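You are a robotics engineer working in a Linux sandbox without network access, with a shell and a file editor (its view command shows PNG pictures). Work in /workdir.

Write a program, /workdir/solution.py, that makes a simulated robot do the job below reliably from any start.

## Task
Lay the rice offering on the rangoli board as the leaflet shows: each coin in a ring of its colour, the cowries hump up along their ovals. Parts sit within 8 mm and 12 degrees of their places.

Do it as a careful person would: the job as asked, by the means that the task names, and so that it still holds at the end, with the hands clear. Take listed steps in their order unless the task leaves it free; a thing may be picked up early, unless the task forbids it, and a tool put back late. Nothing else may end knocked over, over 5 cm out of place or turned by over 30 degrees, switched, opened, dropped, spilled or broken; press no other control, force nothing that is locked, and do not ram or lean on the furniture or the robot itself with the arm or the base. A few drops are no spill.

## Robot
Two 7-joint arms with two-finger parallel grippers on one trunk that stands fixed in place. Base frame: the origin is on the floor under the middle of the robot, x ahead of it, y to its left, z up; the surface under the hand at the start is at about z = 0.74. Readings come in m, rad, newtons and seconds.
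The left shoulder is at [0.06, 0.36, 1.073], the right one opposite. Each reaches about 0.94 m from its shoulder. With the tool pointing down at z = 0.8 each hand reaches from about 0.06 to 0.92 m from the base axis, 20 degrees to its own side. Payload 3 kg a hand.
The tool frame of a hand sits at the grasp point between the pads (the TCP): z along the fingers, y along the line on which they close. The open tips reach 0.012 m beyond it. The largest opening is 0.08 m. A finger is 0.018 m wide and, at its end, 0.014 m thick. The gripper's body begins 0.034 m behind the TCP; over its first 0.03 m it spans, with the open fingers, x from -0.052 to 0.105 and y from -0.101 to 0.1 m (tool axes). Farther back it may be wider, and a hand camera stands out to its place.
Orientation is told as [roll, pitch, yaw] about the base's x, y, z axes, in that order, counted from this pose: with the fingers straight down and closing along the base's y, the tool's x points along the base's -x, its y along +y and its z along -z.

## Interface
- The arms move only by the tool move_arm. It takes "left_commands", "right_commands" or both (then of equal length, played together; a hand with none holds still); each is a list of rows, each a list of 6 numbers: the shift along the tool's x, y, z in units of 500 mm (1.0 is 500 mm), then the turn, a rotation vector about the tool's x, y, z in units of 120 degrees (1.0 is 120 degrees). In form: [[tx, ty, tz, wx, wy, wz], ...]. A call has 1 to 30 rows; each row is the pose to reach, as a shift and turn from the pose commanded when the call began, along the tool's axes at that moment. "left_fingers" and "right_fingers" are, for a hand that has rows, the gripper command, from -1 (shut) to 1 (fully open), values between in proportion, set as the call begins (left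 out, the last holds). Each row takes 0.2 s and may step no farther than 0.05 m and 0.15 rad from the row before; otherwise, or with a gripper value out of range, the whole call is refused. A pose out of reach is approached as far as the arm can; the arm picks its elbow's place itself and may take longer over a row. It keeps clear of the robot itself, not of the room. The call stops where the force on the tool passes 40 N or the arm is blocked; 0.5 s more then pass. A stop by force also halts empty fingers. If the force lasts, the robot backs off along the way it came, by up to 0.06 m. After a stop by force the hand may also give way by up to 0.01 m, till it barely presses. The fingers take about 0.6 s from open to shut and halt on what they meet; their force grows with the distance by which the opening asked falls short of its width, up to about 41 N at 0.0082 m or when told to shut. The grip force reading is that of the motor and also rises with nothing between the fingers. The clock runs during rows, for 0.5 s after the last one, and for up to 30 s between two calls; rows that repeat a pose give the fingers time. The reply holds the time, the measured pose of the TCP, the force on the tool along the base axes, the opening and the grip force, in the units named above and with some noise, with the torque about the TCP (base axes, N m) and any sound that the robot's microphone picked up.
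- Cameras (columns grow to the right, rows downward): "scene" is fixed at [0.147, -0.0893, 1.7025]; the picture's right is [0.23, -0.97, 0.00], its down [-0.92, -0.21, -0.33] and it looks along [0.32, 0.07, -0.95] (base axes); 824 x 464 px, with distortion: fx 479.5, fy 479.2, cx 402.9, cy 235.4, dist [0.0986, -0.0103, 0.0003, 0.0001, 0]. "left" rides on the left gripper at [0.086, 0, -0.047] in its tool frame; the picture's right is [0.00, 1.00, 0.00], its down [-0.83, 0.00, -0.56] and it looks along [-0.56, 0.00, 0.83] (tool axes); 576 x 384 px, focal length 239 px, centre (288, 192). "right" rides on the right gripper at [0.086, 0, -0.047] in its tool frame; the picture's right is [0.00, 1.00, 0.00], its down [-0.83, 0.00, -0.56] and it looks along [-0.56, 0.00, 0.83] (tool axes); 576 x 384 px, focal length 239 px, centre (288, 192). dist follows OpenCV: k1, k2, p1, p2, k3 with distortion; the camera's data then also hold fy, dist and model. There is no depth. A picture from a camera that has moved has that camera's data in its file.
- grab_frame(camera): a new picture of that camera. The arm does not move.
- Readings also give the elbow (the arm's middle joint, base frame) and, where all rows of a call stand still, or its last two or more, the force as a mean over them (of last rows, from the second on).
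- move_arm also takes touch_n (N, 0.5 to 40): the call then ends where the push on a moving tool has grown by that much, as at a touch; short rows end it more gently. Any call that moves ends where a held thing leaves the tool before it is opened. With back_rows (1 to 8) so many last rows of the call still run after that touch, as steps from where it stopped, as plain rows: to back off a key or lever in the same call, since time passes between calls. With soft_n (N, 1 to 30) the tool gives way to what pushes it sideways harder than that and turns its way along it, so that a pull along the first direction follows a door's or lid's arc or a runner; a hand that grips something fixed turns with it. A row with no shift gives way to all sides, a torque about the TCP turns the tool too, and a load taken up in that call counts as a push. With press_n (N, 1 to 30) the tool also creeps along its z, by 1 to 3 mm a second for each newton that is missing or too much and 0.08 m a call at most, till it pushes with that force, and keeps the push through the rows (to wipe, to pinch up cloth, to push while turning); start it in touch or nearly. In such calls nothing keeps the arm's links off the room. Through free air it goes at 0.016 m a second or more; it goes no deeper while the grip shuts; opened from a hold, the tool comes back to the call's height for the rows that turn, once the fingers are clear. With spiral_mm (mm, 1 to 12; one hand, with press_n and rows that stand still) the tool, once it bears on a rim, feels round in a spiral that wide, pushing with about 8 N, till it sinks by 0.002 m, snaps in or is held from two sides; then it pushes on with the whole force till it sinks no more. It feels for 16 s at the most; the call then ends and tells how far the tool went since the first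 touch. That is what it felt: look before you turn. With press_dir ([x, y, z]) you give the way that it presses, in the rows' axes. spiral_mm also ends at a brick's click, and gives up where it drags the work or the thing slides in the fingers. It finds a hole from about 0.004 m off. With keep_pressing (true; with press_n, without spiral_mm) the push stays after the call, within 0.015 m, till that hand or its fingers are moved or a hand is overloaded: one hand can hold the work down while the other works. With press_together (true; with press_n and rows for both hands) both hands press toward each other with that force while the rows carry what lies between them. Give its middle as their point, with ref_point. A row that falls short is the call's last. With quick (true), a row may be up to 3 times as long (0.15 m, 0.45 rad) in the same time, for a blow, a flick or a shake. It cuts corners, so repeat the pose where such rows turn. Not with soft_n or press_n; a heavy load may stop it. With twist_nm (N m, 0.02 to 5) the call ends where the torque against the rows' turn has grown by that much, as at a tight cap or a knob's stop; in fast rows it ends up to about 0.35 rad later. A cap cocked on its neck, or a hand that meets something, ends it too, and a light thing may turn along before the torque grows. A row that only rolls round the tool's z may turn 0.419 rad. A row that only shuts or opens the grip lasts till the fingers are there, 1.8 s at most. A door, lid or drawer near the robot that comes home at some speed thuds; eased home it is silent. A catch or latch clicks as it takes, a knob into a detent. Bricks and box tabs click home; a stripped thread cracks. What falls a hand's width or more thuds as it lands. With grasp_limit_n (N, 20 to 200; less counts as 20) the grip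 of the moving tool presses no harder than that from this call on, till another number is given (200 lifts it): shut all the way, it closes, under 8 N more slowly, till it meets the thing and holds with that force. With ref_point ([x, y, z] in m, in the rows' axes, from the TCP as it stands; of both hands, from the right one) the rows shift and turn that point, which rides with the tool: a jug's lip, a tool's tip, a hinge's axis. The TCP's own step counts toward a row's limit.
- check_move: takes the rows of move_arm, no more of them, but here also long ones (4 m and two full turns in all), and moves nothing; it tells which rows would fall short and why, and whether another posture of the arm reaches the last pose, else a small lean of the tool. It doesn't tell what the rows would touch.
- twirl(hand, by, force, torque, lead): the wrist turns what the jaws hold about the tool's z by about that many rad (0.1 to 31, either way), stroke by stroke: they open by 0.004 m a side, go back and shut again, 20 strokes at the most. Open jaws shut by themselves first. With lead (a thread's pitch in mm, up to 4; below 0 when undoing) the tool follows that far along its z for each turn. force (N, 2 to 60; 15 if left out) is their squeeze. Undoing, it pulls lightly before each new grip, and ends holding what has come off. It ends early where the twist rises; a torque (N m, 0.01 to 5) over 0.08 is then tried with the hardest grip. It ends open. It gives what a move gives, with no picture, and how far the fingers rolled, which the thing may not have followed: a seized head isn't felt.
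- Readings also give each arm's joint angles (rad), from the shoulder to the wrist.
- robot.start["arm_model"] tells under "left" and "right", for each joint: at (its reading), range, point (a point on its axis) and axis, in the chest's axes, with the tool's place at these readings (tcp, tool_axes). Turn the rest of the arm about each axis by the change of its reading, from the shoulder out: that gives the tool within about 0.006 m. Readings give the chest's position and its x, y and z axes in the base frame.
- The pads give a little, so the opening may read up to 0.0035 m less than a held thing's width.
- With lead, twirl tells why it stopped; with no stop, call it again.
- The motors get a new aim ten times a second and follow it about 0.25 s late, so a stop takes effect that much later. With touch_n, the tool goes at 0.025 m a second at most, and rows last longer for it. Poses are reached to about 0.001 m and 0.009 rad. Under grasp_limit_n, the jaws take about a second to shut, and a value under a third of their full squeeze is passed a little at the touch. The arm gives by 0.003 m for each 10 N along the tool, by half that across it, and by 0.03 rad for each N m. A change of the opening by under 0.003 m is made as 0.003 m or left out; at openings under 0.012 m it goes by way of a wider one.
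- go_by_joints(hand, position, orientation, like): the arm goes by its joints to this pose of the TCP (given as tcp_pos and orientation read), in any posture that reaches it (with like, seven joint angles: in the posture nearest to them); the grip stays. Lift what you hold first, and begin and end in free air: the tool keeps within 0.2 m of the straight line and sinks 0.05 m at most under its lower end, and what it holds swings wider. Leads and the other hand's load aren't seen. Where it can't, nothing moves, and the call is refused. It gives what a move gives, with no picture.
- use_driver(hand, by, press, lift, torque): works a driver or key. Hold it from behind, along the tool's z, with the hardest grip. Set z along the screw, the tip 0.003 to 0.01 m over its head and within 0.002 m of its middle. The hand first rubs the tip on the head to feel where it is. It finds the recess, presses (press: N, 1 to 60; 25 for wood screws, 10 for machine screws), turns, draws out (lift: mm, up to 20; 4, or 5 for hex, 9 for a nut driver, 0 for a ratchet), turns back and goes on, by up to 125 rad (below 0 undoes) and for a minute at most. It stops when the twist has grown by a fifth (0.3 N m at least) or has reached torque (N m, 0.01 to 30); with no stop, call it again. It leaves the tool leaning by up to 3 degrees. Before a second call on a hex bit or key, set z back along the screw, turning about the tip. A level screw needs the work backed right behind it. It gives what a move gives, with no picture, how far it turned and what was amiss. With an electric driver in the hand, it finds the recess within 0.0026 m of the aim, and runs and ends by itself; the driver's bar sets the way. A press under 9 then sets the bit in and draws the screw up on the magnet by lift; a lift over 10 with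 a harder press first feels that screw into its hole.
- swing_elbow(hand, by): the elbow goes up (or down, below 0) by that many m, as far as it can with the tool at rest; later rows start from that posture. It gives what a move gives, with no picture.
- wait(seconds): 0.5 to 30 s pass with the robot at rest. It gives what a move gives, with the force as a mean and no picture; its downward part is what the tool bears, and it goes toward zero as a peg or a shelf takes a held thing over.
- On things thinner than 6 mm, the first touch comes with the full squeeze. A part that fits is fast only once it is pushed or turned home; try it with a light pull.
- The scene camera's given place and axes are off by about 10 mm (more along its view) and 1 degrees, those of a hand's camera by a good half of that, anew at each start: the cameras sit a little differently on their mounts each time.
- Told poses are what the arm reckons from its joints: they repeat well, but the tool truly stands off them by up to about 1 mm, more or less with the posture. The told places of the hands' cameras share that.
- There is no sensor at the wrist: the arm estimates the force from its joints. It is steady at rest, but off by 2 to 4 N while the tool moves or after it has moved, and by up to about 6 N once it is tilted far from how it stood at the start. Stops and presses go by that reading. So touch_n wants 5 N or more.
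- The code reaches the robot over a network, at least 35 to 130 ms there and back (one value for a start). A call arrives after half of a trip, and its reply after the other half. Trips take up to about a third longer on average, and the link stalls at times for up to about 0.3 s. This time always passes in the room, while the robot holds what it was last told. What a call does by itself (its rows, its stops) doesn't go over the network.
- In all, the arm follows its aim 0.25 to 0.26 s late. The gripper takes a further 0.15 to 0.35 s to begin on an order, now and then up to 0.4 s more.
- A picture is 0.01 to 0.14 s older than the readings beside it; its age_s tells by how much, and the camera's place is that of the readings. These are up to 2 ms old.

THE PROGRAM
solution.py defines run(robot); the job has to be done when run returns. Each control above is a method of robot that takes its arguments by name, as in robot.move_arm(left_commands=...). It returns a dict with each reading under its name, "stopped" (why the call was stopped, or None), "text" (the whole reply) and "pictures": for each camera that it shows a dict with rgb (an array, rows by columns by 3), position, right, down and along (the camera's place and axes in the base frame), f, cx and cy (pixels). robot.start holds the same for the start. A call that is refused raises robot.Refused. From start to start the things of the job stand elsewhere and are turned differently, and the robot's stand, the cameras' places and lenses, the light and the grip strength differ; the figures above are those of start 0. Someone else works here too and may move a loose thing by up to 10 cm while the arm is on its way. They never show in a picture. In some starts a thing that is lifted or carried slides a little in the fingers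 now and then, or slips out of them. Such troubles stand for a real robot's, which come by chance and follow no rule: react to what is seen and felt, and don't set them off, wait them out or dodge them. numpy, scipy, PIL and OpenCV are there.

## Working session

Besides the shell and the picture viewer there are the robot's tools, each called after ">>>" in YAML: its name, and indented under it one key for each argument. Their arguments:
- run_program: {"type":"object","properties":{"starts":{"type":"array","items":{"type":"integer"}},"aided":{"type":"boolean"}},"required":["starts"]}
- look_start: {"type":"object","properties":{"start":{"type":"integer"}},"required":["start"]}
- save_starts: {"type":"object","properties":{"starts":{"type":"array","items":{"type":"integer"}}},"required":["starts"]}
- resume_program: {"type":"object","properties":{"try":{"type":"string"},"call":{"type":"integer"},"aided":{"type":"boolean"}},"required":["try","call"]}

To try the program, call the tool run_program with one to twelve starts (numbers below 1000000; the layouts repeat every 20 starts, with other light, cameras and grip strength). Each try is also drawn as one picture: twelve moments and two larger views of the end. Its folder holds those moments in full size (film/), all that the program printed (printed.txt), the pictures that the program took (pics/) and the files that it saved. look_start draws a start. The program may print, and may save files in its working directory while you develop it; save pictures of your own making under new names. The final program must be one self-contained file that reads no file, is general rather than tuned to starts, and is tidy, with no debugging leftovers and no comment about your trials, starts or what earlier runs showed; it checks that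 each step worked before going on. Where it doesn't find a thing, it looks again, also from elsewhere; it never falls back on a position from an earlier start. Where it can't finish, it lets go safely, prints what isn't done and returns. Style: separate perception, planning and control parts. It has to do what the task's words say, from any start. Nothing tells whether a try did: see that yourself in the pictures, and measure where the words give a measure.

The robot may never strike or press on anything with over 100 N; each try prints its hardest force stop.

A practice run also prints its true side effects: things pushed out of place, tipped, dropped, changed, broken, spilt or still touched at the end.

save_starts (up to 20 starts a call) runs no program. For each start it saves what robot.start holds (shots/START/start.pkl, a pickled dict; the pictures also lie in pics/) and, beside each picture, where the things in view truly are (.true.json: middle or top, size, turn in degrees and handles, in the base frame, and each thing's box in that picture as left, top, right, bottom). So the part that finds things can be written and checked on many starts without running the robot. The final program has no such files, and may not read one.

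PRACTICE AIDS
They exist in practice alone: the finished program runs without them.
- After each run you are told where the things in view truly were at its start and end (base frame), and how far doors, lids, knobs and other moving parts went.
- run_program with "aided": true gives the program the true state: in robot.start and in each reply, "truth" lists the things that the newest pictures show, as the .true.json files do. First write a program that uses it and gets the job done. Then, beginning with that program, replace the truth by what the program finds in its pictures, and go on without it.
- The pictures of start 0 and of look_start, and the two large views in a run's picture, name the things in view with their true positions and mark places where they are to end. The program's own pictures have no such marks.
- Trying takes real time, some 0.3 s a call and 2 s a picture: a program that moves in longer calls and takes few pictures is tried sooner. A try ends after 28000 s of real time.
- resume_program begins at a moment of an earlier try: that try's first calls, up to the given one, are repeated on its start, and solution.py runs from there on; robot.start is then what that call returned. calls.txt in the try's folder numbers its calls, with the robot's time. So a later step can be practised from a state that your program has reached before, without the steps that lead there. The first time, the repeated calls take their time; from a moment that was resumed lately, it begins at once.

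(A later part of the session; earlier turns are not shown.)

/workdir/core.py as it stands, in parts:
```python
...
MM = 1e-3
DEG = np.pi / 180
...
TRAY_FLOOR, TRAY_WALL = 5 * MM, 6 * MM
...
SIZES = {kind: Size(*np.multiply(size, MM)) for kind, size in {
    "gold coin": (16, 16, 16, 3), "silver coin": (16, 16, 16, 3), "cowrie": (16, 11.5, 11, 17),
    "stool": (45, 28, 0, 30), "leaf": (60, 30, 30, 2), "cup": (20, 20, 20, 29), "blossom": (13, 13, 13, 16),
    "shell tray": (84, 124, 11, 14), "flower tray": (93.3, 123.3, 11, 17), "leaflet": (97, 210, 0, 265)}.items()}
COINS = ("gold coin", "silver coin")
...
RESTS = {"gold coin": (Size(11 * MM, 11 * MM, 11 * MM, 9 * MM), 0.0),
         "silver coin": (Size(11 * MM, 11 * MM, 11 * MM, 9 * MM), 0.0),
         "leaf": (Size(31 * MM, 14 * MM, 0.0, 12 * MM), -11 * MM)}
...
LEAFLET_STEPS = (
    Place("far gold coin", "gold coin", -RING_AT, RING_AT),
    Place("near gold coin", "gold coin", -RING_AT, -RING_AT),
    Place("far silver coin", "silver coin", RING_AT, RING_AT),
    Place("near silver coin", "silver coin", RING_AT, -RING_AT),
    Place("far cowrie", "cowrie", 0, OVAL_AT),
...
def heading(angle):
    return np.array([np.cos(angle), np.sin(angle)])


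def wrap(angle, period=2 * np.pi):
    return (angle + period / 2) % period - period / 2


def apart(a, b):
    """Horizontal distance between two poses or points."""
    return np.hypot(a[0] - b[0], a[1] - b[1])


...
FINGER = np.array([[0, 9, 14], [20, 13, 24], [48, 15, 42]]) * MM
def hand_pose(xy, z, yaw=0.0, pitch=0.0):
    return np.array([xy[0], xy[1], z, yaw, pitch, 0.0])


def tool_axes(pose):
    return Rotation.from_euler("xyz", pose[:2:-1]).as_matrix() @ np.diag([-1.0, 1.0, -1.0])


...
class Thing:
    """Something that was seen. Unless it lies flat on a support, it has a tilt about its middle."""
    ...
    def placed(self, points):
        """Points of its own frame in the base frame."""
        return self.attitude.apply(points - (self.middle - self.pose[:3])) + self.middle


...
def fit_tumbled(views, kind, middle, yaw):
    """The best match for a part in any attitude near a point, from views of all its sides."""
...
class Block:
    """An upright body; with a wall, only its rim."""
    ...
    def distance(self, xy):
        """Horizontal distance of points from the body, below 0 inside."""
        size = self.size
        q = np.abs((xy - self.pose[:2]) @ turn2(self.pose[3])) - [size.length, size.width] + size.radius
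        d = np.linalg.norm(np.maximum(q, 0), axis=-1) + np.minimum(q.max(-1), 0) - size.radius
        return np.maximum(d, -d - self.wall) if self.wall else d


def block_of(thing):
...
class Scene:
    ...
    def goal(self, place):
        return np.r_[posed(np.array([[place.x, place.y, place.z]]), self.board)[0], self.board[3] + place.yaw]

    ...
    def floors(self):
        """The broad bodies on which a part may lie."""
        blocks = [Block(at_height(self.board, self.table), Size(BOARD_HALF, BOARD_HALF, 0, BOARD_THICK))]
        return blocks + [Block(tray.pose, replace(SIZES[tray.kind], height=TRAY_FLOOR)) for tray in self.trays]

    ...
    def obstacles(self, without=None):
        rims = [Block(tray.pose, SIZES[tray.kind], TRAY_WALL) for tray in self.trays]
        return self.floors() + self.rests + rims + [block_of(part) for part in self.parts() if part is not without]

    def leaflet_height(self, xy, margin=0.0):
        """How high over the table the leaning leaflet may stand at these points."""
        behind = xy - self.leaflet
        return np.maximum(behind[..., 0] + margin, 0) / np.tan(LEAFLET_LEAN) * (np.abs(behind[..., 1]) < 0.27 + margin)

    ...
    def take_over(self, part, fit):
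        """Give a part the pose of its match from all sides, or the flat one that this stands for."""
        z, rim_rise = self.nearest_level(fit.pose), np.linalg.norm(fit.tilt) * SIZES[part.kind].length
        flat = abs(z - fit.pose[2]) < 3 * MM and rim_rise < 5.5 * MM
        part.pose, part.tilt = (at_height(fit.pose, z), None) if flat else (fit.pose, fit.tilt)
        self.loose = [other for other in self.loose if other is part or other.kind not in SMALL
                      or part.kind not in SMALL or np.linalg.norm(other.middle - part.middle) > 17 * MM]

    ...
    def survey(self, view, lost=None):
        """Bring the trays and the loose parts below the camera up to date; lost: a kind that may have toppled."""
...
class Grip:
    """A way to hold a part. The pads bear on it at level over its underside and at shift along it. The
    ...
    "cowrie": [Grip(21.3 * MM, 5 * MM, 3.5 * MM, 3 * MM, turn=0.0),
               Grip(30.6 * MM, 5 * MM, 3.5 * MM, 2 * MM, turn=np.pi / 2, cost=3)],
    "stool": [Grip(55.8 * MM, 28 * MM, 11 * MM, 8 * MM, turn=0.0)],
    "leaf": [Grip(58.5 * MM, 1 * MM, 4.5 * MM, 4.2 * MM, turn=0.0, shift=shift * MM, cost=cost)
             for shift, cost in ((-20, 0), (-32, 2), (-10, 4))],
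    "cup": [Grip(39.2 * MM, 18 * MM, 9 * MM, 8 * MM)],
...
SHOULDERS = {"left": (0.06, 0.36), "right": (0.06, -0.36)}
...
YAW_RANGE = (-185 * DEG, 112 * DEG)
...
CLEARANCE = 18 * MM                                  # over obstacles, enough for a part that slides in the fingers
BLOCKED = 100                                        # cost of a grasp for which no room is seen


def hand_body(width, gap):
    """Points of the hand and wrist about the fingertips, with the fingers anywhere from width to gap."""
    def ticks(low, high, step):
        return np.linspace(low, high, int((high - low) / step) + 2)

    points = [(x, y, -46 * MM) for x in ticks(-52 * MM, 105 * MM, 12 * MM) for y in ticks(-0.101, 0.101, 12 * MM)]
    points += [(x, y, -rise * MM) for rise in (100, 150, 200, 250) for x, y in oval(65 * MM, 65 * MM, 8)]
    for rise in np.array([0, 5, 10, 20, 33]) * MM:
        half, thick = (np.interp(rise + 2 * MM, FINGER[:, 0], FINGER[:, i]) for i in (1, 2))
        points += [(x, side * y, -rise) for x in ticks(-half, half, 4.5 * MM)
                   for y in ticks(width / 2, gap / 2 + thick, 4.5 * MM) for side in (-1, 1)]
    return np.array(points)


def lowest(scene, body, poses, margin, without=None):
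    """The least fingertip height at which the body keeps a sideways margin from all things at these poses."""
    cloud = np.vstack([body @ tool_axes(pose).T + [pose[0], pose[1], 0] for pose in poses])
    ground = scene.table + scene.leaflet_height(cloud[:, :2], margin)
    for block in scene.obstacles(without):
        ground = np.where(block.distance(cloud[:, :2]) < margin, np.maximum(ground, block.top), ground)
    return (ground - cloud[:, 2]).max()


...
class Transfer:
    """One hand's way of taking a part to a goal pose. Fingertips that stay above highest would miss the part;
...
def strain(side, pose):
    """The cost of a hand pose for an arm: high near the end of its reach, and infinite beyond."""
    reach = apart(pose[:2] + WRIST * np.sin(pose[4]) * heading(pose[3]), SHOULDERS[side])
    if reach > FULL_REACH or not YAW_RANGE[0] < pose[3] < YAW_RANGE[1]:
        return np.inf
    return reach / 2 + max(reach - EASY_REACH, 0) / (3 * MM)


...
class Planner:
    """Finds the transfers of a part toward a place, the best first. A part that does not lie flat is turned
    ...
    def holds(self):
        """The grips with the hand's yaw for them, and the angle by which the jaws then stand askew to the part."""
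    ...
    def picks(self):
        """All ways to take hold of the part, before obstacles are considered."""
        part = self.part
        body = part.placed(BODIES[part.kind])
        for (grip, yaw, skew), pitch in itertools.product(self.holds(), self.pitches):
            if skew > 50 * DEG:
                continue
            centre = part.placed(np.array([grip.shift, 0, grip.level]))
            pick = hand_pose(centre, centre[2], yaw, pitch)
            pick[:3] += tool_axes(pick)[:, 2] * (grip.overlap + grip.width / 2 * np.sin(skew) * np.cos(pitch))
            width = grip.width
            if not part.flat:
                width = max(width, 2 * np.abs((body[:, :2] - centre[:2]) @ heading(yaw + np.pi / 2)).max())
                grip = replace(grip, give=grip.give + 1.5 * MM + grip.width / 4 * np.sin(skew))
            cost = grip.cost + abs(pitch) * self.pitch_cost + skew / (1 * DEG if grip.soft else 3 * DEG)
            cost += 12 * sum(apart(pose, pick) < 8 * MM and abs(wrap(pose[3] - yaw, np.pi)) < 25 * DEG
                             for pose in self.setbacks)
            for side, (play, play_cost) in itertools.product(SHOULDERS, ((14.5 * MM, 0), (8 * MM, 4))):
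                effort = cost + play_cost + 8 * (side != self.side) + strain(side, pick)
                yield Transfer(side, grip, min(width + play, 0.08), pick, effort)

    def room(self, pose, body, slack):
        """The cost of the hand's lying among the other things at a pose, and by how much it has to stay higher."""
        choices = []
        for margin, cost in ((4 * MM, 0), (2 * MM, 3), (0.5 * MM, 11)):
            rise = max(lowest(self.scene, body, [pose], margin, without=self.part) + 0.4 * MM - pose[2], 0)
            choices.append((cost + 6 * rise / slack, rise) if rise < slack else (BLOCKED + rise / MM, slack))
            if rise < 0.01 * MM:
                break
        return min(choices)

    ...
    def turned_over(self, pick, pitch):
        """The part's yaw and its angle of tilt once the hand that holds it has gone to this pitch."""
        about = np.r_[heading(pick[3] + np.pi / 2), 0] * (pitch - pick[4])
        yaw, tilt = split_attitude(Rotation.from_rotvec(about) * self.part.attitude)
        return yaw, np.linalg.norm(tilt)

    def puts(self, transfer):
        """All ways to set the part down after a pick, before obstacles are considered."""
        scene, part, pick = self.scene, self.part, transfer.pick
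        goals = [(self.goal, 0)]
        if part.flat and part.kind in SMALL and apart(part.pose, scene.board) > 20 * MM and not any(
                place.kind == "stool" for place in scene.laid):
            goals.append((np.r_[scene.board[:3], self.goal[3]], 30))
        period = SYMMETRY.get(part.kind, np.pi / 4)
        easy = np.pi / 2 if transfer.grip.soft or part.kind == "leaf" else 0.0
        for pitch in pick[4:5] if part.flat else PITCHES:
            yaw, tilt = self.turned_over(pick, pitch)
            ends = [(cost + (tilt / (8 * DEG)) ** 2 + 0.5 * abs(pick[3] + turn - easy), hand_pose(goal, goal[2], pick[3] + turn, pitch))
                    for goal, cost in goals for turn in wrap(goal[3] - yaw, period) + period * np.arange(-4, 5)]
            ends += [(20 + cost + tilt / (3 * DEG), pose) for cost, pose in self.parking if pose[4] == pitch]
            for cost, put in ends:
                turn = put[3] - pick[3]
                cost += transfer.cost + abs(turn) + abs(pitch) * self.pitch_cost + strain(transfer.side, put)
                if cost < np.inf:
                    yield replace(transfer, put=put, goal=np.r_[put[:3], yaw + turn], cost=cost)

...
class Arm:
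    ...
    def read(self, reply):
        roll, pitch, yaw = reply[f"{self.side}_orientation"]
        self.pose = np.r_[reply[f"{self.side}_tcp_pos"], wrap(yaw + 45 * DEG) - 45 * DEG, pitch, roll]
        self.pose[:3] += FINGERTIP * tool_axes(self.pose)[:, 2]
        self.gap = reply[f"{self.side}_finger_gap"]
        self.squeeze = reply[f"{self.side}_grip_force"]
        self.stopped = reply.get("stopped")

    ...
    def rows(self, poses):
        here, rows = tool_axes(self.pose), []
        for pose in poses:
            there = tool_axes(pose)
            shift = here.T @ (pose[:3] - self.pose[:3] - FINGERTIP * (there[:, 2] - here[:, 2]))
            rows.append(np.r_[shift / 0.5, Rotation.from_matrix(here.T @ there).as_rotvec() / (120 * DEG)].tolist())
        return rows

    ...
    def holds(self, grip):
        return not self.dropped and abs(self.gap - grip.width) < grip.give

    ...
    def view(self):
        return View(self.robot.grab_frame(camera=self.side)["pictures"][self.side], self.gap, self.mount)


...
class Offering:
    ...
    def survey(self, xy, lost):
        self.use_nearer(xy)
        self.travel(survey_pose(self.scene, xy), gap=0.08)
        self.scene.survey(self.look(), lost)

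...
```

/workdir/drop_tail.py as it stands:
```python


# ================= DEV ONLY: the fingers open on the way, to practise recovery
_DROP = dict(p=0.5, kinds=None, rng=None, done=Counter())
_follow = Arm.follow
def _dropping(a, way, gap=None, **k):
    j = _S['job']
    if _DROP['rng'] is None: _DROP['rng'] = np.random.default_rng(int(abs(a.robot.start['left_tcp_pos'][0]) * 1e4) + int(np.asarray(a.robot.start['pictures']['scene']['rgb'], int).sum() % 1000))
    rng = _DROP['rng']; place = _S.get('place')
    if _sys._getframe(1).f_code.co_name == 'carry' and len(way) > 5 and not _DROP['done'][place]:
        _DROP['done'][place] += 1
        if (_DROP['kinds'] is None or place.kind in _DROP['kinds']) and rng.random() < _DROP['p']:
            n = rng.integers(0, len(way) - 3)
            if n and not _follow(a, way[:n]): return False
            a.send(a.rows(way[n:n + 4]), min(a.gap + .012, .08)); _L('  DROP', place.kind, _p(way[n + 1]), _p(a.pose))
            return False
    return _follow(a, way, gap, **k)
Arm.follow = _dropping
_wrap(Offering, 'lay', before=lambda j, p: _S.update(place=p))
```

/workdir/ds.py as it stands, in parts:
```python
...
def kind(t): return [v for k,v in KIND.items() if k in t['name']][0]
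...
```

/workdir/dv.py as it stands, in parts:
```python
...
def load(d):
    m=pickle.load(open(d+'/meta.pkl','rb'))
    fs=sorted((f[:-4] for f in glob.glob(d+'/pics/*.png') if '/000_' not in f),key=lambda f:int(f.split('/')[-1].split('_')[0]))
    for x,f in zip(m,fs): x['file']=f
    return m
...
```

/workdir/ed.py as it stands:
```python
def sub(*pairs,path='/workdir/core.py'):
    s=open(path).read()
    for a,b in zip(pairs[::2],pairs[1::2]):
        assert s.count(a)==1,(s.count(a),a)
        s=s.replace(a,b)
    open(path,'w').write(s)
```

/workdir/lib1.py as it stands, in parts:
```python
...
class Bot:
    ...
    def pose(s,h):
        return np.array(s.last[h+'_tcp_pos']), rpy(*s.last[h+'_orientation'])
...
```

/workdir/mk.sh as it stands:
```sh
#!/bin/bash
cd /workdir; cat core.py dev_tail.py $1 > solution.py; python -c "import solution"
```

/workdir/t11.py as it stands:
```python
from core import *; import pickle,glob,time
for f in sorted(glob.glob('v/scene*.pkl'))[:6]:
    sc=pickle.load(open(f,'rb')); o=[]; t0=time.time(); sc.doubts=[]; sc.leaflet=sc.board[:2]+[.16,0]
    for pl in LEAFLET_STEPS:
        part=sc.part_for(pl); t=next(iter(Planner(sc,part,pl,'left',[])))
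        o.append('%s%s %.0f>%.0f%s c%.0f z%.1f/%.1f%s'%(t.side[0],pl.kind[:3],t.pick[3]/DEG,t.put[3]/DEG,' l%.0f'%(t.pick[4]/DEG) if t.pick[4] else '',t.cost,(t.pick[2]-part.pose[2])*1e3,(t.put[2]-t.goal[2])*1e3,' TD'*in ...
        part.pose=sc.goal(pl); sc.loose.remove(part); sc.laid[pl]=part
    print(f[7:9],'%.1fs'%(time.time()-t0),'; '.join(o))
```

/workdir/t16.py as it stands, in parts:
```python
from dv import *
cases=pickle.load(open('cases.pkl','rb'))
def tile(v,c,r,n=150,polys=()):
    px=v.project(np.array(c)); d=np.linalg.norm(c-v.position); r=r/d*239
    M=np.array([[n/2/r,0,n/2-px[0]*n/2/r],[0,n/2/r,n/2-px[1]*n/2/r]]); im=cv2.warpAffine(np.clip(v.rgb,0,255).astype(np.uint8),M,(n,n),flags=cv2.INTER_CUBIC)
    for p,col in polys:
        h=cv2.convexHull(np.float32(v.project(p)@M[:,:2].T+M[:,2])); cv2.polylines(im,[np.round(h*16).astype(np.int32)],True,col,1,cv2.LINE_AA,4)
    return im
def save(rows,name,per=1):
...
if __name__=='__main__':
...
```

```bash
cd /workdir && cat > t24.py <<'E'
from t16 import *; import time,sys
from multiprocessing import Pool
def one(i):
    c=cases[i]; t=c['t']; k=t['kind']; V=[view(x) for x in c['views']]
    board,trays,laid=pickle.loads(c['survey']['scene']); sc=Scene(board,board[:2]+[.16,0],[Thing(*x) for x in trays])
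    todo=list(LEAFLET_STEPS)
    for kk,p in laid:
        pl=min((q for q in todo if q.kind==kk),key=lambda q:apart(sc.goal(q),p)); todo.remove(pl); sc.laid[pl]=Thing(kk,p)
    place=[q for q in todo if q.kind==k][0]; v=view(c['survey'])
    sc.survey(v,k); part=min((p for p in sc.loose if p.kind==k),key=lambda p:apart(p.pose,t['centre']),default=None)
    for tr in sc.trays:   # rests from the truth of the first surveys
        m=load('runs/'+c['run'])
        for x in m:
            if x['tag']=='calibrate_camera':
                for u in x['truth']:
                    if u['kind'] in RESTS and block_of(tr).distance(np.array(u['centre'][:2]))<0 and not any(apart(r.pose,u['centre'])<.02 for r in sc.rests):
                        size,shift=RESTS[u['kind']]; sc.rests.append(Block(np.r_[u['centre'][:2]+(shift-.002*(shift!=0))*heading(u['yaw']*DEG),sc.table+TRAY_FLOOR,u['yaw']*DEG],size))
    sc.take_over(part,fit_tumbled(V,k,part.middle,part.pose[3])); return i,(sc,part,place,c['survey']['hand'])
if __name__=='__main__':
    cv2.setNumThreads(1)
    pickle.dump(dict(Pool(2).map(one,[i for i,c in enumerate(cases) if c['views'] and c['t']['tilt']>1])),open('scenes.pkl','wb'))
E
python t24.py; cat > t25.py <<'E'
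from t16 import *; import sys
S=pickle.load(open('scenes.pkl','rb')); rows=[]
for i in map(int,sys.argv[1:]):
    sc,part,place,side=S[i]; P=Planner(sc,part,place,side,[]); x=next(iter(P)); c=cases[i]
    fs=[np.array([[sx*w,s*(x.opening/2+y),-r] for r,w,th in FINGER[:1] for sx in(-1,1) for y in (0,th)])@tool_axes(x.pick).T+x.pick[:3] for s in (-1,1)]
    r=[tile(view(y),part.middle,max(.045,SIZES[part.kind].length*1.3),225,[(f,(0,255,255)) for f in fs]) for y in c['views'][:2]]
    need=lowest(sc,hand_body(x.grip.width,x.opening),[x.pick],.0005,part)
    cv2.putText(r[0],'%d t%d c%.0f z%.0f need%.0f'%(i,c['t']['tilt'],x.cost,x.pick[2]*1e3,need*1e3),(2,14),0,.5,(255,255,0),1); rows.append(r)
save(rows,'v/a.png',3)
E
python t25.py 4 14 20 52 27 48 69 15 37 74 40 8
```

```text
(no output)
```

View /workdir/v/a.png

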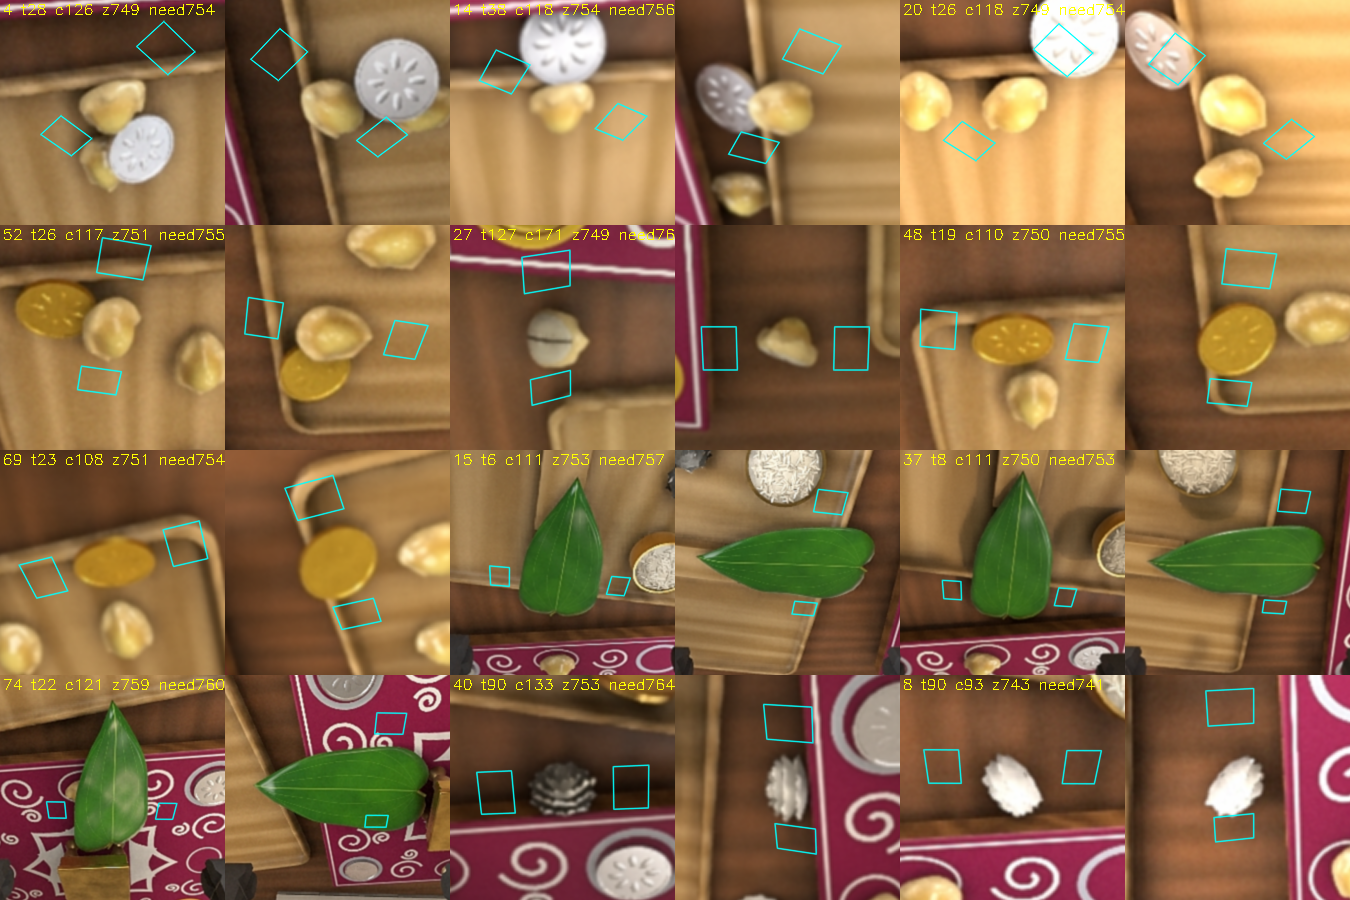

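```bash
cd /workdir && cat > e5.py <<'E'
from ed import sub
def cut(a,b,new):
    s=open('core.py').read(); i=s.index(a); j=s.index(b,i); open('core.py','w').write(s[:i]+new+s[j:])
sub('''turn=np.pi / 2, cost=3)],''','''turn=np.pi / 2, cost=3),
               Grip(27 * MM, 5 * MM, 3.5 * MM, 3 * MM, cost=14, give=7.5 * MM)],''')
sub('''Grip(58.5 * MM, 1 * MM, 4.5 * MM, 4.2 * MM, turn=0.0, shift=shift * MM, cost=cost)
             for shift, cost in ((-20, 0), (-32, 2), (-10, 4))],''','''Grip(width * MM, 1 * MM, 4.5 * MM, 4.2 * MM, turn=0.0, shift=shift * MM, cost=cost)
             for width, shift, cost in ((58.5, -20, 0), (58.5, -32, 2), (58.5, -10, 4), (58.5, -42, 8), (55, 6, 9))],''')
cut('BLOCKED = 100','def hand_body','''PLAYS = ((14.5 * MM, 0), (8 * MM, 4), (5 * MM, 10))   # by how much they open wider than a part, and the cost
ASIDES = np.array([0, -3, 3, -6, 6]) * MM           # of the pads against the part's middle


''')
sub("else (BLOCKED + rise / MM, slack))","else (cost + 20 + 15 * (rise - slack) / MM, slack))")
cut('''        for (grip, yaw, skew), pitch in''','''    def room(''','''        for (grip, yaw, skew), pitch in itertools.product(self.holds(), self.pitches):
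            if skew > 50 * DEG or not YAW_RANGE[0] < yaw < YAW_RANGE[1]:
                continue
            centre, axes = part.placed(np.array([grip.shift, 0, grip.level])), tool_axes(hand_pose((0, 0), 0, yaw, pitch))
            tips = centre + axes[:, 2] * (grip.overlap + grip.width / 2 * np.sin(skew) * np.cos(pitch))
            width = grip.width
            if not part.flat:
                width = max(width, 2 * np.abs((body - centre) @ axes[:, 1]).max())
                grip = replace(grip, give=grip.give + 1.5 * MM + grip.width / 4 * np.sin(skew))
            cost = grip.cost + abs(pitch) * self.pitch_cost + skew / (1 * DEG if grip.soft else 3 * DEG)
            cost += 12 * sum(apart(pose, tips) < 10 * MM and abs(wrap(pose[3] - yaw, np.pi)) < 25 * DEG
                             for pose in self.setbacks)
            for aside, side in itertools.product(ASIDES, SHOULDERS):
                pick = np.r_[tips + aside * axes[:, 0], yaw, pitch, 0]
                effort = cost + abs(aside) / MM + 8 * (side != self.side) + strain(side, pick)
                yield from (Transfer(side, grip, min(width + play, 0.08), pick, effort + extra) for play, extra in PLAYS)

''')
sub('''    ground = scene.table + scene.leaflet_height(cloud[:, :2], margin)
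    for block in scene.obstacles(without):
        ground = np.where(block.distance(cloud[:, :2]) < margin, np.maximum(ground, block.top), ground)
    return (ground - cloud[:, 2]).max()
''','''    height = (scene.table + scene.leaflet_height(cloud[:, :2], margin) - cloud[:, 2]).max()
    for block in scene.obstacles(without):
        low = cloud[cloud[:, 2] < block.top - height]
        height = np.max(block.top - low[block.distance(low[:, :2]) < margin, 2], initial=height)
    return height
''')
E
python e5.py; cat > t26.py <<'E'
from t16 import *; import time,sys
from multiprocessing import Pool
S=pickle.load(open('scenes.pkl','rb'))
def one(i):
    sc,part,place,side=S[i]; t0=time.process_time(); t=cases[i]['t']
    P=Planner(sc,part,place,side,[]); x=next(iter(P)); res=P.turned_over(x.pick,x.put[4])[1]/DEG
    need=lowest(sc,hand_body(x.grip.width,x.opening),[x.pick],.0005,part)-x.pick[2]
    return '%d %s t%d p%.0f>%.0f r%.0f c%.0f%s f%.0f%s %.0fs'%(i,part.kind[:4],t['tilt'],x.pick[4]/DEG,x.put[4]/DEG,res,x.cost,' PARK'*int(apart(x.goal,sc.goal(place))>.005),(x.put[2]-x.goal[2]-x.hang)*1e3,' B%.1f'%(need*1e3) if need>0 else '',time.process_time()-t0)
if __name__=='__main__':
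    print(' | '.join(Pool(2).map(one,sorted(S,key=lambda i:S[i][1].kind),1)))
E
time python t26.py;python t11.py | cut -c1-420 | head -2
```

```text
8 blos t90 p10>-28 r58 c92 PARK f4 10s | 9 blos t180 p0>46 r132 c74 PARK f0 17s | 24 blos t180 p38>-28 r112 c67 PARK f0 17s | 39 blos t180 p0>46 r133 c74 PARK f0 17s | 40 blos t90 p0>46 r44 c48 f0 7s | 59 blos t180 p46>-28 r100 c60 PARK f0 22s | 3 cowr t20 p-22>0 r5 c21 f5 3s | 4 cowr t28 p10>-16 r3 c24 f0 3s | 14 cowr t38 p10>-22 r5 c20 f0 2s | 18 cowr t20 p20>0 r4 c21 f5 3s | 19 cowr t28 p10>-16 r1 c26 f4 5s | 20 cowr t26 p0>10 r11 c84 f0 B1.9 15s | 27 cowr t127 p-16>46 r68 c179 PARK f0 B4.3 10s | 34 cowr t122 p-22>46 r54 c49 PARK f0 13s | 35 cowr t11 p0>0 r0 c4 f0 0s | 52 cowr t26 p-22>-16 r21 c36 f0 9s | 76 cowr t11 p0>0 r0 c7 f0 0s | 78 cowr t122 p-8>46 r68 c49 PARK f0 12s | 89 cowr t27 p30>-8 r10 c20 f5 3s | 90 cowr t32 p-8>0 r23 c20 f3 2s | 7 cup t23 p0>-22 r2 c3 f0 1s | 38 cup t84 p46>-28 r13 c12 f0 2s | 30 gold t17 p0>-8 r9 c29 f2 11s | 41 gold t18 p10>-8 r2 c23 f4 7s | 48 gold t19 p30>10 r6 c82 f0 B1.6 12s | 68 gold t29 p10>-16 r2 c6 f4 1s | 69 gold t23 p30>20 r20 c30 f0 10s | 88 gold t30 p20>38 r11 c13 f6 2s | 15 leaf t6 p0>-8 r2 c19 f3 3s | 37 leaf t8 p0>-8 r1 c10 f4 1s | 56 leaf t6 p20>20 r3 c12 f3 1s | 74 leaf t22 p-22>-16 r21 c27 f0 4s | 93 leaf t2 p0>0 r2 c10 f2 1s | 2 silv t32 p-8>20 r6 c18 f5 5s | 11 silv t28 p30>0 r2 c9 f0 1s | 17 silv t29 p20>-8 r3 c9 f2 1s | 43 silv t16 p30>10 r1 c8 f2 2s | 50 silv t9 p0>-8 r5 c6 f3 1s | 51 silv t24 p20>0 r5 c3 f0 1s | 61 silv t21 p-22>0 r1 c3 f1 1s | 5 stoo t17 p0>-16 r4 c7 f0 0s | 29 stoo t11 p0>10 r3 c2 f0 0s | 47 stoo t21 p0>0 r12 c8 f0 0s | 87 stoo t12 p10>0 r17 c12 f0 0s
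22 1.7s lgol 30>32 c1 z-1.5/0.4; lgol -30>-28 c1 z-1.5/0.4; lsil 45>2 c1 z-1.5/0.4; lsil -30>-28 c1 z-1.5/0.4; lcow -2>1 c8 z1.5/1.5; lcow 89>1 c5 z1.5/1.5; lcow 91>1 c5 z1.5/1.5; lcow -90>-89 c1 z1.5/1.5; rsto -103>-89 c2 z17.0/17.0; rlea 77>91 c5 z-3.5/0.4; rcup -60>-46 l-6 c3 z9.0/9.0; rblo 30>89 c1 z1.5/1.5; rblo 45>104 c6 z2.4/2.4
40 2.3s lgol 0>1 c4 z-1.5/0.4; lgol -45>-44 c1 z-1.5/0.4; lsil 0>1 c1 z-1.5/0.4; lsil -30>-29 c1 z-1.5/0.4; lcow -2>0 c11 z1.5/1.5; lcow 87>0 c5 z1.5/1.5; lcow 90>0 c5 z1.5/1.5; lcow -91>-90 c1 z1.5/1.5; rsto -88>-90 c1 z17.0/17.0; rlea 93>90 c5 z-3.5/0.4; rcup -30>-32 c3 z12.4/12.4; rblo 45>88 c1 z1.5/1.5; rblo 60>103 c6 z2.4/2.4
real	1m57.377s
user	3m53.074s
sys	0m0.294s
```

```bash
cd /workdir && cat > e5.py <<'E'
from ed import sub
sub("if skew > 50 * DEG or not YAW","if not YAW")
sub('''np.sin(skew) * np.cos(pitch))
''','''np.sin(skew) * np.cos(pitch))
            tips[2] = max(tips[2], body[:, 2].min() + grip.level - grip.overlap)
''')
sub("(tilt / (8 * DEG)) ** 2","(tilt / (6 * DEG)) ** 2")
sub('''            n = rng.integers(0, len(way) - 3)
''','''            n = rng.integers(0, len(way) - 3)
            if rng.random() < .5: n = int(np.clip(np.argmin(np.abs(j.scene.floors()[0].distance(way[:, :2]) - rng.uniform(-.005, .06))) - 1, 0, len(way) - 4))
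''',path='drop_tail.py')
sub("rng.random() < _DROP['p']","rng.random() < _DROP['p'] * (.6 if place.kind in COINS else 1.6 if place.kind in ('cup', 'blossom') else 1)",path='drop_tail.py')
E
python e5.py; python t26.py | tr '|' '\n' | grep -E "PARK|B[0-9]" | tr '\n' '|'; ./mk.sh drop_tail.py; cat ev.py lg.py
```

```text
8 blos t90 p10>-28 r65 c89 PARK f1 14s | 9 blos t180 p0>46 r132 c74 PARK f0 18s | 24 blos t180 p38>-28 r112 c67 PARK f0 18s | 39 blos t180 p0>46 r133 c74 PARK f0 18s | 40 blos t90 p0>46 r44 c55 PARK f0 9s | 59 blos t180 p46>-28 r100 c60 PARK f0 25s | 20 cowr t26 p0>10 r11 c85 f0 B1.9 16s | 27 cowr t127 p-16>46 r68 c179 PARK f0 B4.3 11s | 34 cowr t122 p-22>46 r54 c49 PARK f0 17s | 78 cowr t122 p-8>46 r68 c49 PARK f0 16s | 48 gold t19 p30>10 r6 c83 f0 B1.6 13s |"""summary of dev runs: last true pose of each part against its place, and unusual events"""
import sys,glob,pickle,re,numpy as np
from core import *
for d in sorted(sum([glob.glob('/workdir/runs/%s_*'%a) for a in sys.argv[1:]],[])):
    L=open(d+'/log.txt').read().split('\n'); o=''
    try:
        m=pickle.load(open(d+'/meta.pkl','rb')); T=m[-1]['truth']
        if T:
            B=[t for t in T if t['kind']=='board'][0]; sc=Scene(np.r_[B['centre'][:2],.76,B['yaw']*DEG]); worst=[]
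            for pl in LEAFLET_STEPS:
                g=sc.goal(pl); X=[t for t in T if t['kind']==pl.kind]
                if not X: worst.append((99,0,0,pl.name)); continue
                t=min(X,key=lambda t:apart(t['centre'],g)); e=misfit(pl.kind,np.r_[t['centre'][:2],g[2],t['yaw']*DEG],g)/[MM,DEG]; worst.append((*e,t['tilt'],pl.name))
            o='max %.1fmm (%s) %.1fdeg tilt %.0f'%(max(worst)[0],max(worst)[3],max(w[1] for w in worst),max(w[2] for w in worst))
    except Exception as e: o='no meta '+repr(e)
    ev=[l.split()[0]+':'+k for l in L for k in('FAILED','LOST','UNSEEN','REJECT','inspect False','TILT','unreach','short','Traceback','passed its limit','touchdown') if k in l and not(k=='TILT' and 'SURVEY' in l)]
    print(d.split('/')[-1],o,'|',L[-2][:90] if len(L)>1 else '','|',' '.join(ev[:24]))
"""compact log: only what follows trouble. lg.py run start [from to]"""
import sys,re
L=open('/workdir/runs/%s_start%s/log.txt'%tuple(sys.argv[1:3])).read().split('\n')
a,b=(map(int,sys.argv[3:5]) if len(sys.argv)>3 else (0,99999))
last=None; kind=[]
for l in L:
    if not l[:5].strip().isdigit(): print(l); continue
    if not a<=int(l.split()[0])<=b: continue
    if any(k in l for k in('ask ','board share',' tri ')) and 'mismatch' not in l or ('tri ' in l and float(l.split()[-1])<3): continue
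    if 'fit review' in l and 'UNSEEN' not in l: continue
    if 'SURVEY' in l:
        k=last.split()[0][:5] if last else ''
        l=l[:l.index('#')+5]+' '.join(p for p in l[l.index('#')+4:].split(';') if 'TILT' in p or any(w in p for w in kind))
    if '==' in l: last=l.split('== ')[1]; kind=[w for w in('gold','silver','cowrie','stool','leaf','cup','blosso') if w in last][-1:] if 'cowrie' not in last else ['cowrie']
    if 'kind' not in dir(): kind=[]
    print(re.sub(r'(\d)\.\d\b(?=[ )])',r'\1',l)[:230].replace('the force on the tool changed by as much','touch'))
```

>>> run_program:
  starts: [90,91,92,93]
  aided: true

```text
start 90: the program ran to its end; ended at 2302 s after 1009 calls; force stops 0; side effects: none; picture: runs/024_start90/film.png
truly, at the start (base frame, m): painted rangoli board middle [0.505, 0.025, 0.75], turned -87.0 degrees; large gold coin middle [0.368, 0.318, 0.755], turned -90.0 degrees; large gold coin middle [0.472, 0.318, 0.755], turned -90.0 degrees; large silver coin middle [0.524, 0.318, 0.755], turned -90.0 degrees; large silver coin middle [0.42, 0.318, 0.755], turned -90.0 degrees; large money cowrie middle [0.368, 0.247, 0.753], turned -90.0 degrees; large money cowrie middle [0.42, 0.246, 0.753], turned 90.0 degrees; large money cowrie middle [0.472, 0.246, 0.753], turned -90.0 degrees; large money cowrie middle [0.524, 0.245, 0.753], turned 90.0 degrees; double jasmine blossom middle [0.394, -0.264, 0.753], turned -91.0 degrees; double jasmine blossom middle [0.393, -0.312, 0.753], turned -91.0 degrees; oblong brass stool middle [0.54, -0.262, 0.76], turned -91.0 degrees; narrow betel leaf middle [0.468, -0.26, 0.754], turned -91.0 degrees; heaped rice cup middle [0.395, -0.21, 0.759], turned -91.0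 degrees; coin and shell tray middle [0.446, 0.282, 0.747], turned -90.0 degrees; leaf and flower tray middle [0.472, -0.26, 0.748], turned -91.0 degrees
truly, at the end (base frame, m): painted rangoli board middle [0.505, 0.025, 0.75], turned -87.0 degrees; large gold coin middle [0.406, 0.115, 0.761], turned -87.0 degrees; large gold coin middle [0.593, 0.122, 0.761], turned -88.0 degrees; large silver coin middle [0.602, -0.065, 0.761], turned -88.0 degrees; large silver coin middle [0.414, -0.074, 0.761], turned -88.0 degrees; large money cowrie middle [0.406, 0.02, 0.769], turned -88.0 degrees; large money cowrie middle [0.501, 0.124, 0.769], turned 2.0 degrees; large money cowrie middle [0.509, -0.074, 0.768], turned -177.0 degrees; large money cowrie middle [0.605, 0.03, 0.769], turned 92.0 degrees; double jasmine blossom middle [0.394, -0.264, 0.753], turned -91.0 degrees; double jasmine blossom middle [0.393, -0.312, 0.753], turned -91.0 degrees; oblong brass stool middle [0.505, 0.025, 0.775], turned -87.0 degrees; narrow betel leaf middle [0.466, -0.085, 0.758], turned -75.0 degrees; heaped rice cup middle [0.395, -0.21, 0.759], turned -91.0 degrees; coin and shell tray middle [0.446, 0.282, 0.747], turned -90.0 degrees; leaf and flower tray middle [0.472, -0.26, 0.748], turned -91.0 degrees
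Postponed: no gold coin was found.
Postponed: no silver coin was found.
Postponed: the leaf could not be laid.
Postponed: no gold coin was found.
Postponed: no silver coin was found.
Postponed: the leaf could not be laid.
Postponed: no gold coin was found.
Postponed: no silver coin was found.
Postponed: the leaf could not be laid.
Not done: far gold coin, far silver coin, leaf, cup, blossom at the leaf's tip, blossom at the leaf's base.

start 91: the program ran to its end; ended at 1718 s after 844 calls; force stops 0; side effects: none; picture: runs/024_start91/film.png
truly, at the start (base frame, m): painted rangoli board middle [0.5, -0.02, 0.75], turned -85.0 degrees; large gold coin middle [0.393, 0.268, 0.755], turned -92.0 degrees; large gold coin middle [0.497, 0.264, 0.755], turned -92.0 degrees; large silver coin middle [0.549, 0.262, 0.755], turned -92.0 degrees; large silver coin middle [0.445, 0.266, 0.755], turned -92.0 degrees; large money cowrie middle [0.39, 0.196, 0.753], turned -92.0 degrees; large money cowrie middle [0.442, 0.194, 0.753], turned 88.0 degrees; large money cowrie middle [0.494, 0.192, 0.753], turned -92.0 degrees; large money cowrie middle [0.546, 0.19, 0.753], turned 88.0 degrees; double jasmine blossom middle [0.394, -0.32, 0.753], turned -82.0 degrees; double jasmine blossom middle [0.401, -0.368, 0.753], turned -82.0 degrees; oblong brass stool middle [0.537, -0.293, 0.76], turned -82.0 degrees; narrow betel leaf middle [0.466, -0.303, 0.754], turned -82.0 degrees; heaped rice cup middle [0.386, -0.267, 0.759], turned -82.0 degrees; leaf and flower tray middle [0.47, -0.303, 0.748], turned -82.0 degrees; coin and shell tray middle [0.47, 0.229, 0.747], turned -92.0 degrees
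truly, at the end (base frame, m): painted rangoli board middle [0.42, -0.021, 0.75], turned -85.0 degrees; large gold coin middle [0.318, 0.063, 0.761], turned -85.0 degrees; large gold coin middle [0.505, 0.08, 0.761], turned -85.0 degrees; large silver coin middle [0.522, -0.106, 0.761], turned -84.0 degrees; large silver coin middle [0.335, -0.123, 0.761], turned -85.0 degrees; large money cowrie middle [0.411, 0.078, 0.769], turned -175.0 degrees; large money cowrie middle [0.429, -0.121, 0.769], turned 4.0 degrees; large money cowrie middle [0.321, -0.03, 0.769], turned -85.0 degrees; large money cowrie middle [0.519, -0.012, 0.769], turned 96.0 degrees; double jasmine blossom middle [0.423, -0.059, 0.799], turned 123.0 degrees; double jasmine blossom middle [0.417, 0.016, 0.799], turned -106.0 degrees; oblong brass stool middle [0.42, -0.022, 0.775], turned -85.0 degrees; narrow betel leaf middle [0.421, -0.028, 0.787], turned -85.0 degrees; heaped rice cup middle [0.421, -0.023, 0.806], turned -72.0 degrees; leaf and flower tray middle [0.47, -0.303, 0.748], turned -82.0 degrees; coin and shell tray middle [0.47, 0.229, 0.747], turned -92.0 degrees
Postponed: no gold coin was found.
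Postponed: the blossom at the leaf's base could not be laid.
Postponed: no gold coin was found.
Postponed: the blossom at the leaf's base could not be laid.
Postponed: no gold coin was found.
Postponed: the blossom at the leaf's base could not be laid.
Not done: far gold coin, blossom at the leaf's base.

start 92: the program ran to its end; ended at 1857 s after 815 calls; force stops 0; side effects: none; picture: runs/024_start92/film.png
truly, at the start (base frame, m): painted rangoli board middle [0.493, -0.076, 0.75], turned -94.0 degrees; large gold coin middle [0.387, 0.216, 0.755], turned -90.0 degrees; large gold coin middle [0.491, 0.216, 0.755], turned -90.0 degrees; large silver coin middle [0.543, 0.216, 0.755], turned -90.0 degrees; large silver coin middle [0.439, 0.216, 0.755], turned -90.0 degrees; large money cowrie middle [0.387, 0.145, 0.753], turned -90.0 degrees; large money cowrie middle [0.439, 0.144, 0.753], turned 90.0 degrees; large money cowrie middle [0.491, 0.145, 0.753], turned -90.0 degrees; large money cowrie middle [0.543, 0.144, 0.753], turned 90.0 degrees; double jasmine blossom middle [0.414, -0.373, 0.753], turned -79.0 degrees; double jasmine blossom middle [0.423, -0.42, 0.753], turned -79.0 degrees; oblong brass stool middle [0.557, -0.34, 0.76], turned -79.0 degrees; narrow betel leaf middle [0.486, -0.353, 0.754], turned -79.0 degrees; heaped rice cup middle [0.404, -0.32, 0.759], turned -79.0 degrees; coin and shell tray middle [0.465, 0.18, 0.747], turned -90.0 degrees; leaf and flower tray middle [0.49, -0.352, 0.748], turned -79.0 degrees
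truly, at the end (base frame, m): painted rangoli board middle [0.492, -0.076, 0.75], turned -94.0 degrees; large gold coin middle [0.406, 0.024, 0.761], turned -94.0 degrees; large gold coin middle [0.591, 0.011, 0.761], turned -32.0 degrees; large money cowrie middle [0.393, -0.069, 0.769], turned -93.0 degrees; large money cowrie middle [0.498, 0.023, 0.769], turned 177.0 degrees; large money cowrie middle [0.485, -0.175, 0.769], turned -4.0 degrees; large money cowrie middle [0.591, -0.083, 0.769], turned 87.0 degrees; double jasmine blossom middle [0.491, -0.114, 0.799], turned -95.0 degrees; double jasmine blossom middle [0.419, -0.143, 0.768], turned 102.0 degrees; oblong brass stool middle [0.494, -0.075, 0.775], turned -94.0 degrees; narrow betel leaf middle [0.494, -0.08, 0.787], turned -95.0 degrees; heaped rice cup middle [0.493, -0.075, 0.806], turned -65.0 degrees; leaf and flower tray middle [0.49, -0.352, 0.748], turned -79.0 degrees; coin and shell tray middle [0.466, 0.18, 0.747], turned -90.0 degrees; rice offering leaflet middle [0.763, -0.093, 0.873], turned -94.0 degrees
Postponed: no silver coin was found.
Postponed: no gold coin was found.
Postponed: no silver coin was found.
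Stopped: row 1 steps farther than a row can; nothing moved.
Not done: far gold coin, far silver coin, near silver coin, blossom at the leaf's base.

start 93: the program ran to its end; ended at 3773 s after 1513 calls; force stops 0; side effects: offer flower broken; picture: runs/024_start93/film.png
truly, at the start (base frame, m): painted rangoli board middle [0.584, -0.02, 0.75], turned -97.0 degrees; large gold coin middle [0.494, 0.265, 0.755], turned -87.0 degrees; large gold coin middle [0.598, 0.27, 0.755], turned -87.0 degrees; large silver coin middle [0.65, 0.273, 0.755], turned -87.0 degrees; large silver coin middle [0.546, 0.268, 0.755], turned -87.0 degrees; large money cowrie middle [0.498, 0.193, 0.753], turned -87.0 degrees; large money cowrie middle [0.55, 0.195, 0.753], turned 93.0 degrees; large money cowrie middle [0.602, 0.199, 0.753], turned -87.0 degrees; large money cowrie middle [0.654, 0.201, 0.753], turned 93.0 degrees; double jasmine blossom middle [0.48, -0.326, 0.753], turned -80.0 degrees; double jasmine blossom middle [0.489, -0.373, 0.753], turned -80.0 degrees; oblong brass stool middle [0.623, -0.294, 0.76], turned -80.0 degrees; narrow betel leaf middle [0.552, -0.307, 0.754], turned -80.0 degrees; heaped rice cup middle [0.471, -0.273, 0.759], turned -80.0 degrees; leaf and flower tray middle [0.556, -0.306, 0.748], turned -80.0 degrees; coin and shell tray middle [0.574, 0.233, 0.747], turned -87.0 degrees
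truly, at the end (base frame, m): painted rangoli board middle [0.584, -0.02, 0.75], turned -97.0 degrees; large gold coin middle [0.503, 0.086, 0.761], turned -97.0 degrees; large gold coin middle [0.689, 0.064, 0.761], turned -15.0 degrees; large silver coin middle [0.664, -0.124, 0.761], turned -91.0 degrees; large silver coin middle [0.481, -0.101, 0.761], turned -96.0 degrees; large money cowrie middle [0.485, -0.006, 0.769], turned 81.0 degrees; large money cowrie middle [0.571, -0.121, 0.769], turned 168.0 degrees; large money cowrie middle [0.597, 0.08, 0.769], turned -8.0 degrees; large money cowrie middle [0.684, -0.031, 0.769], turned 84.0 degrees; double jasmine blossom middle [0.587, -0.053, 0.799], turned -97.0 degrees; double jasmine blossom middle [0.587, 0.016, 0.798], turned -33.0 degrees; oblong brass stool middle [0.584, -0.018, 0.775], turned -97.0 degrees; narrow betel leaf middle [0.583, -0.022, 0.787], turned -96.0 degrees; heaped rice cup middle [0.586, -0.018, 0.806], turned -79.0 degrees; leaf and flower tray middle [0.556, -0.306, 0.748], turned -80.0 degrees; coin and shell tray middle [0.571, 0.234, 0.747], turned -87.0 degrees
Postponed: no silver coin was found.
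Postponed: the blossom at the leaf's tip could not be laid.
Postponed: the blossom at the leaf's base could not be laid.
Postponed: no silver coin was found.
Postponed: the blossom at the leaf's tip could not be laid.
Postponed: the blossom at the leaf's base could not be laid.
Postponed: no silver coin was found.
Postponed: the blossom at the leaf's tip could not be laid.
Postponed: the blossom at the leaf's base could not be laid.
Not done: far silver coin, blossom at the leaf's tip, blossom at the leaf's base.
```

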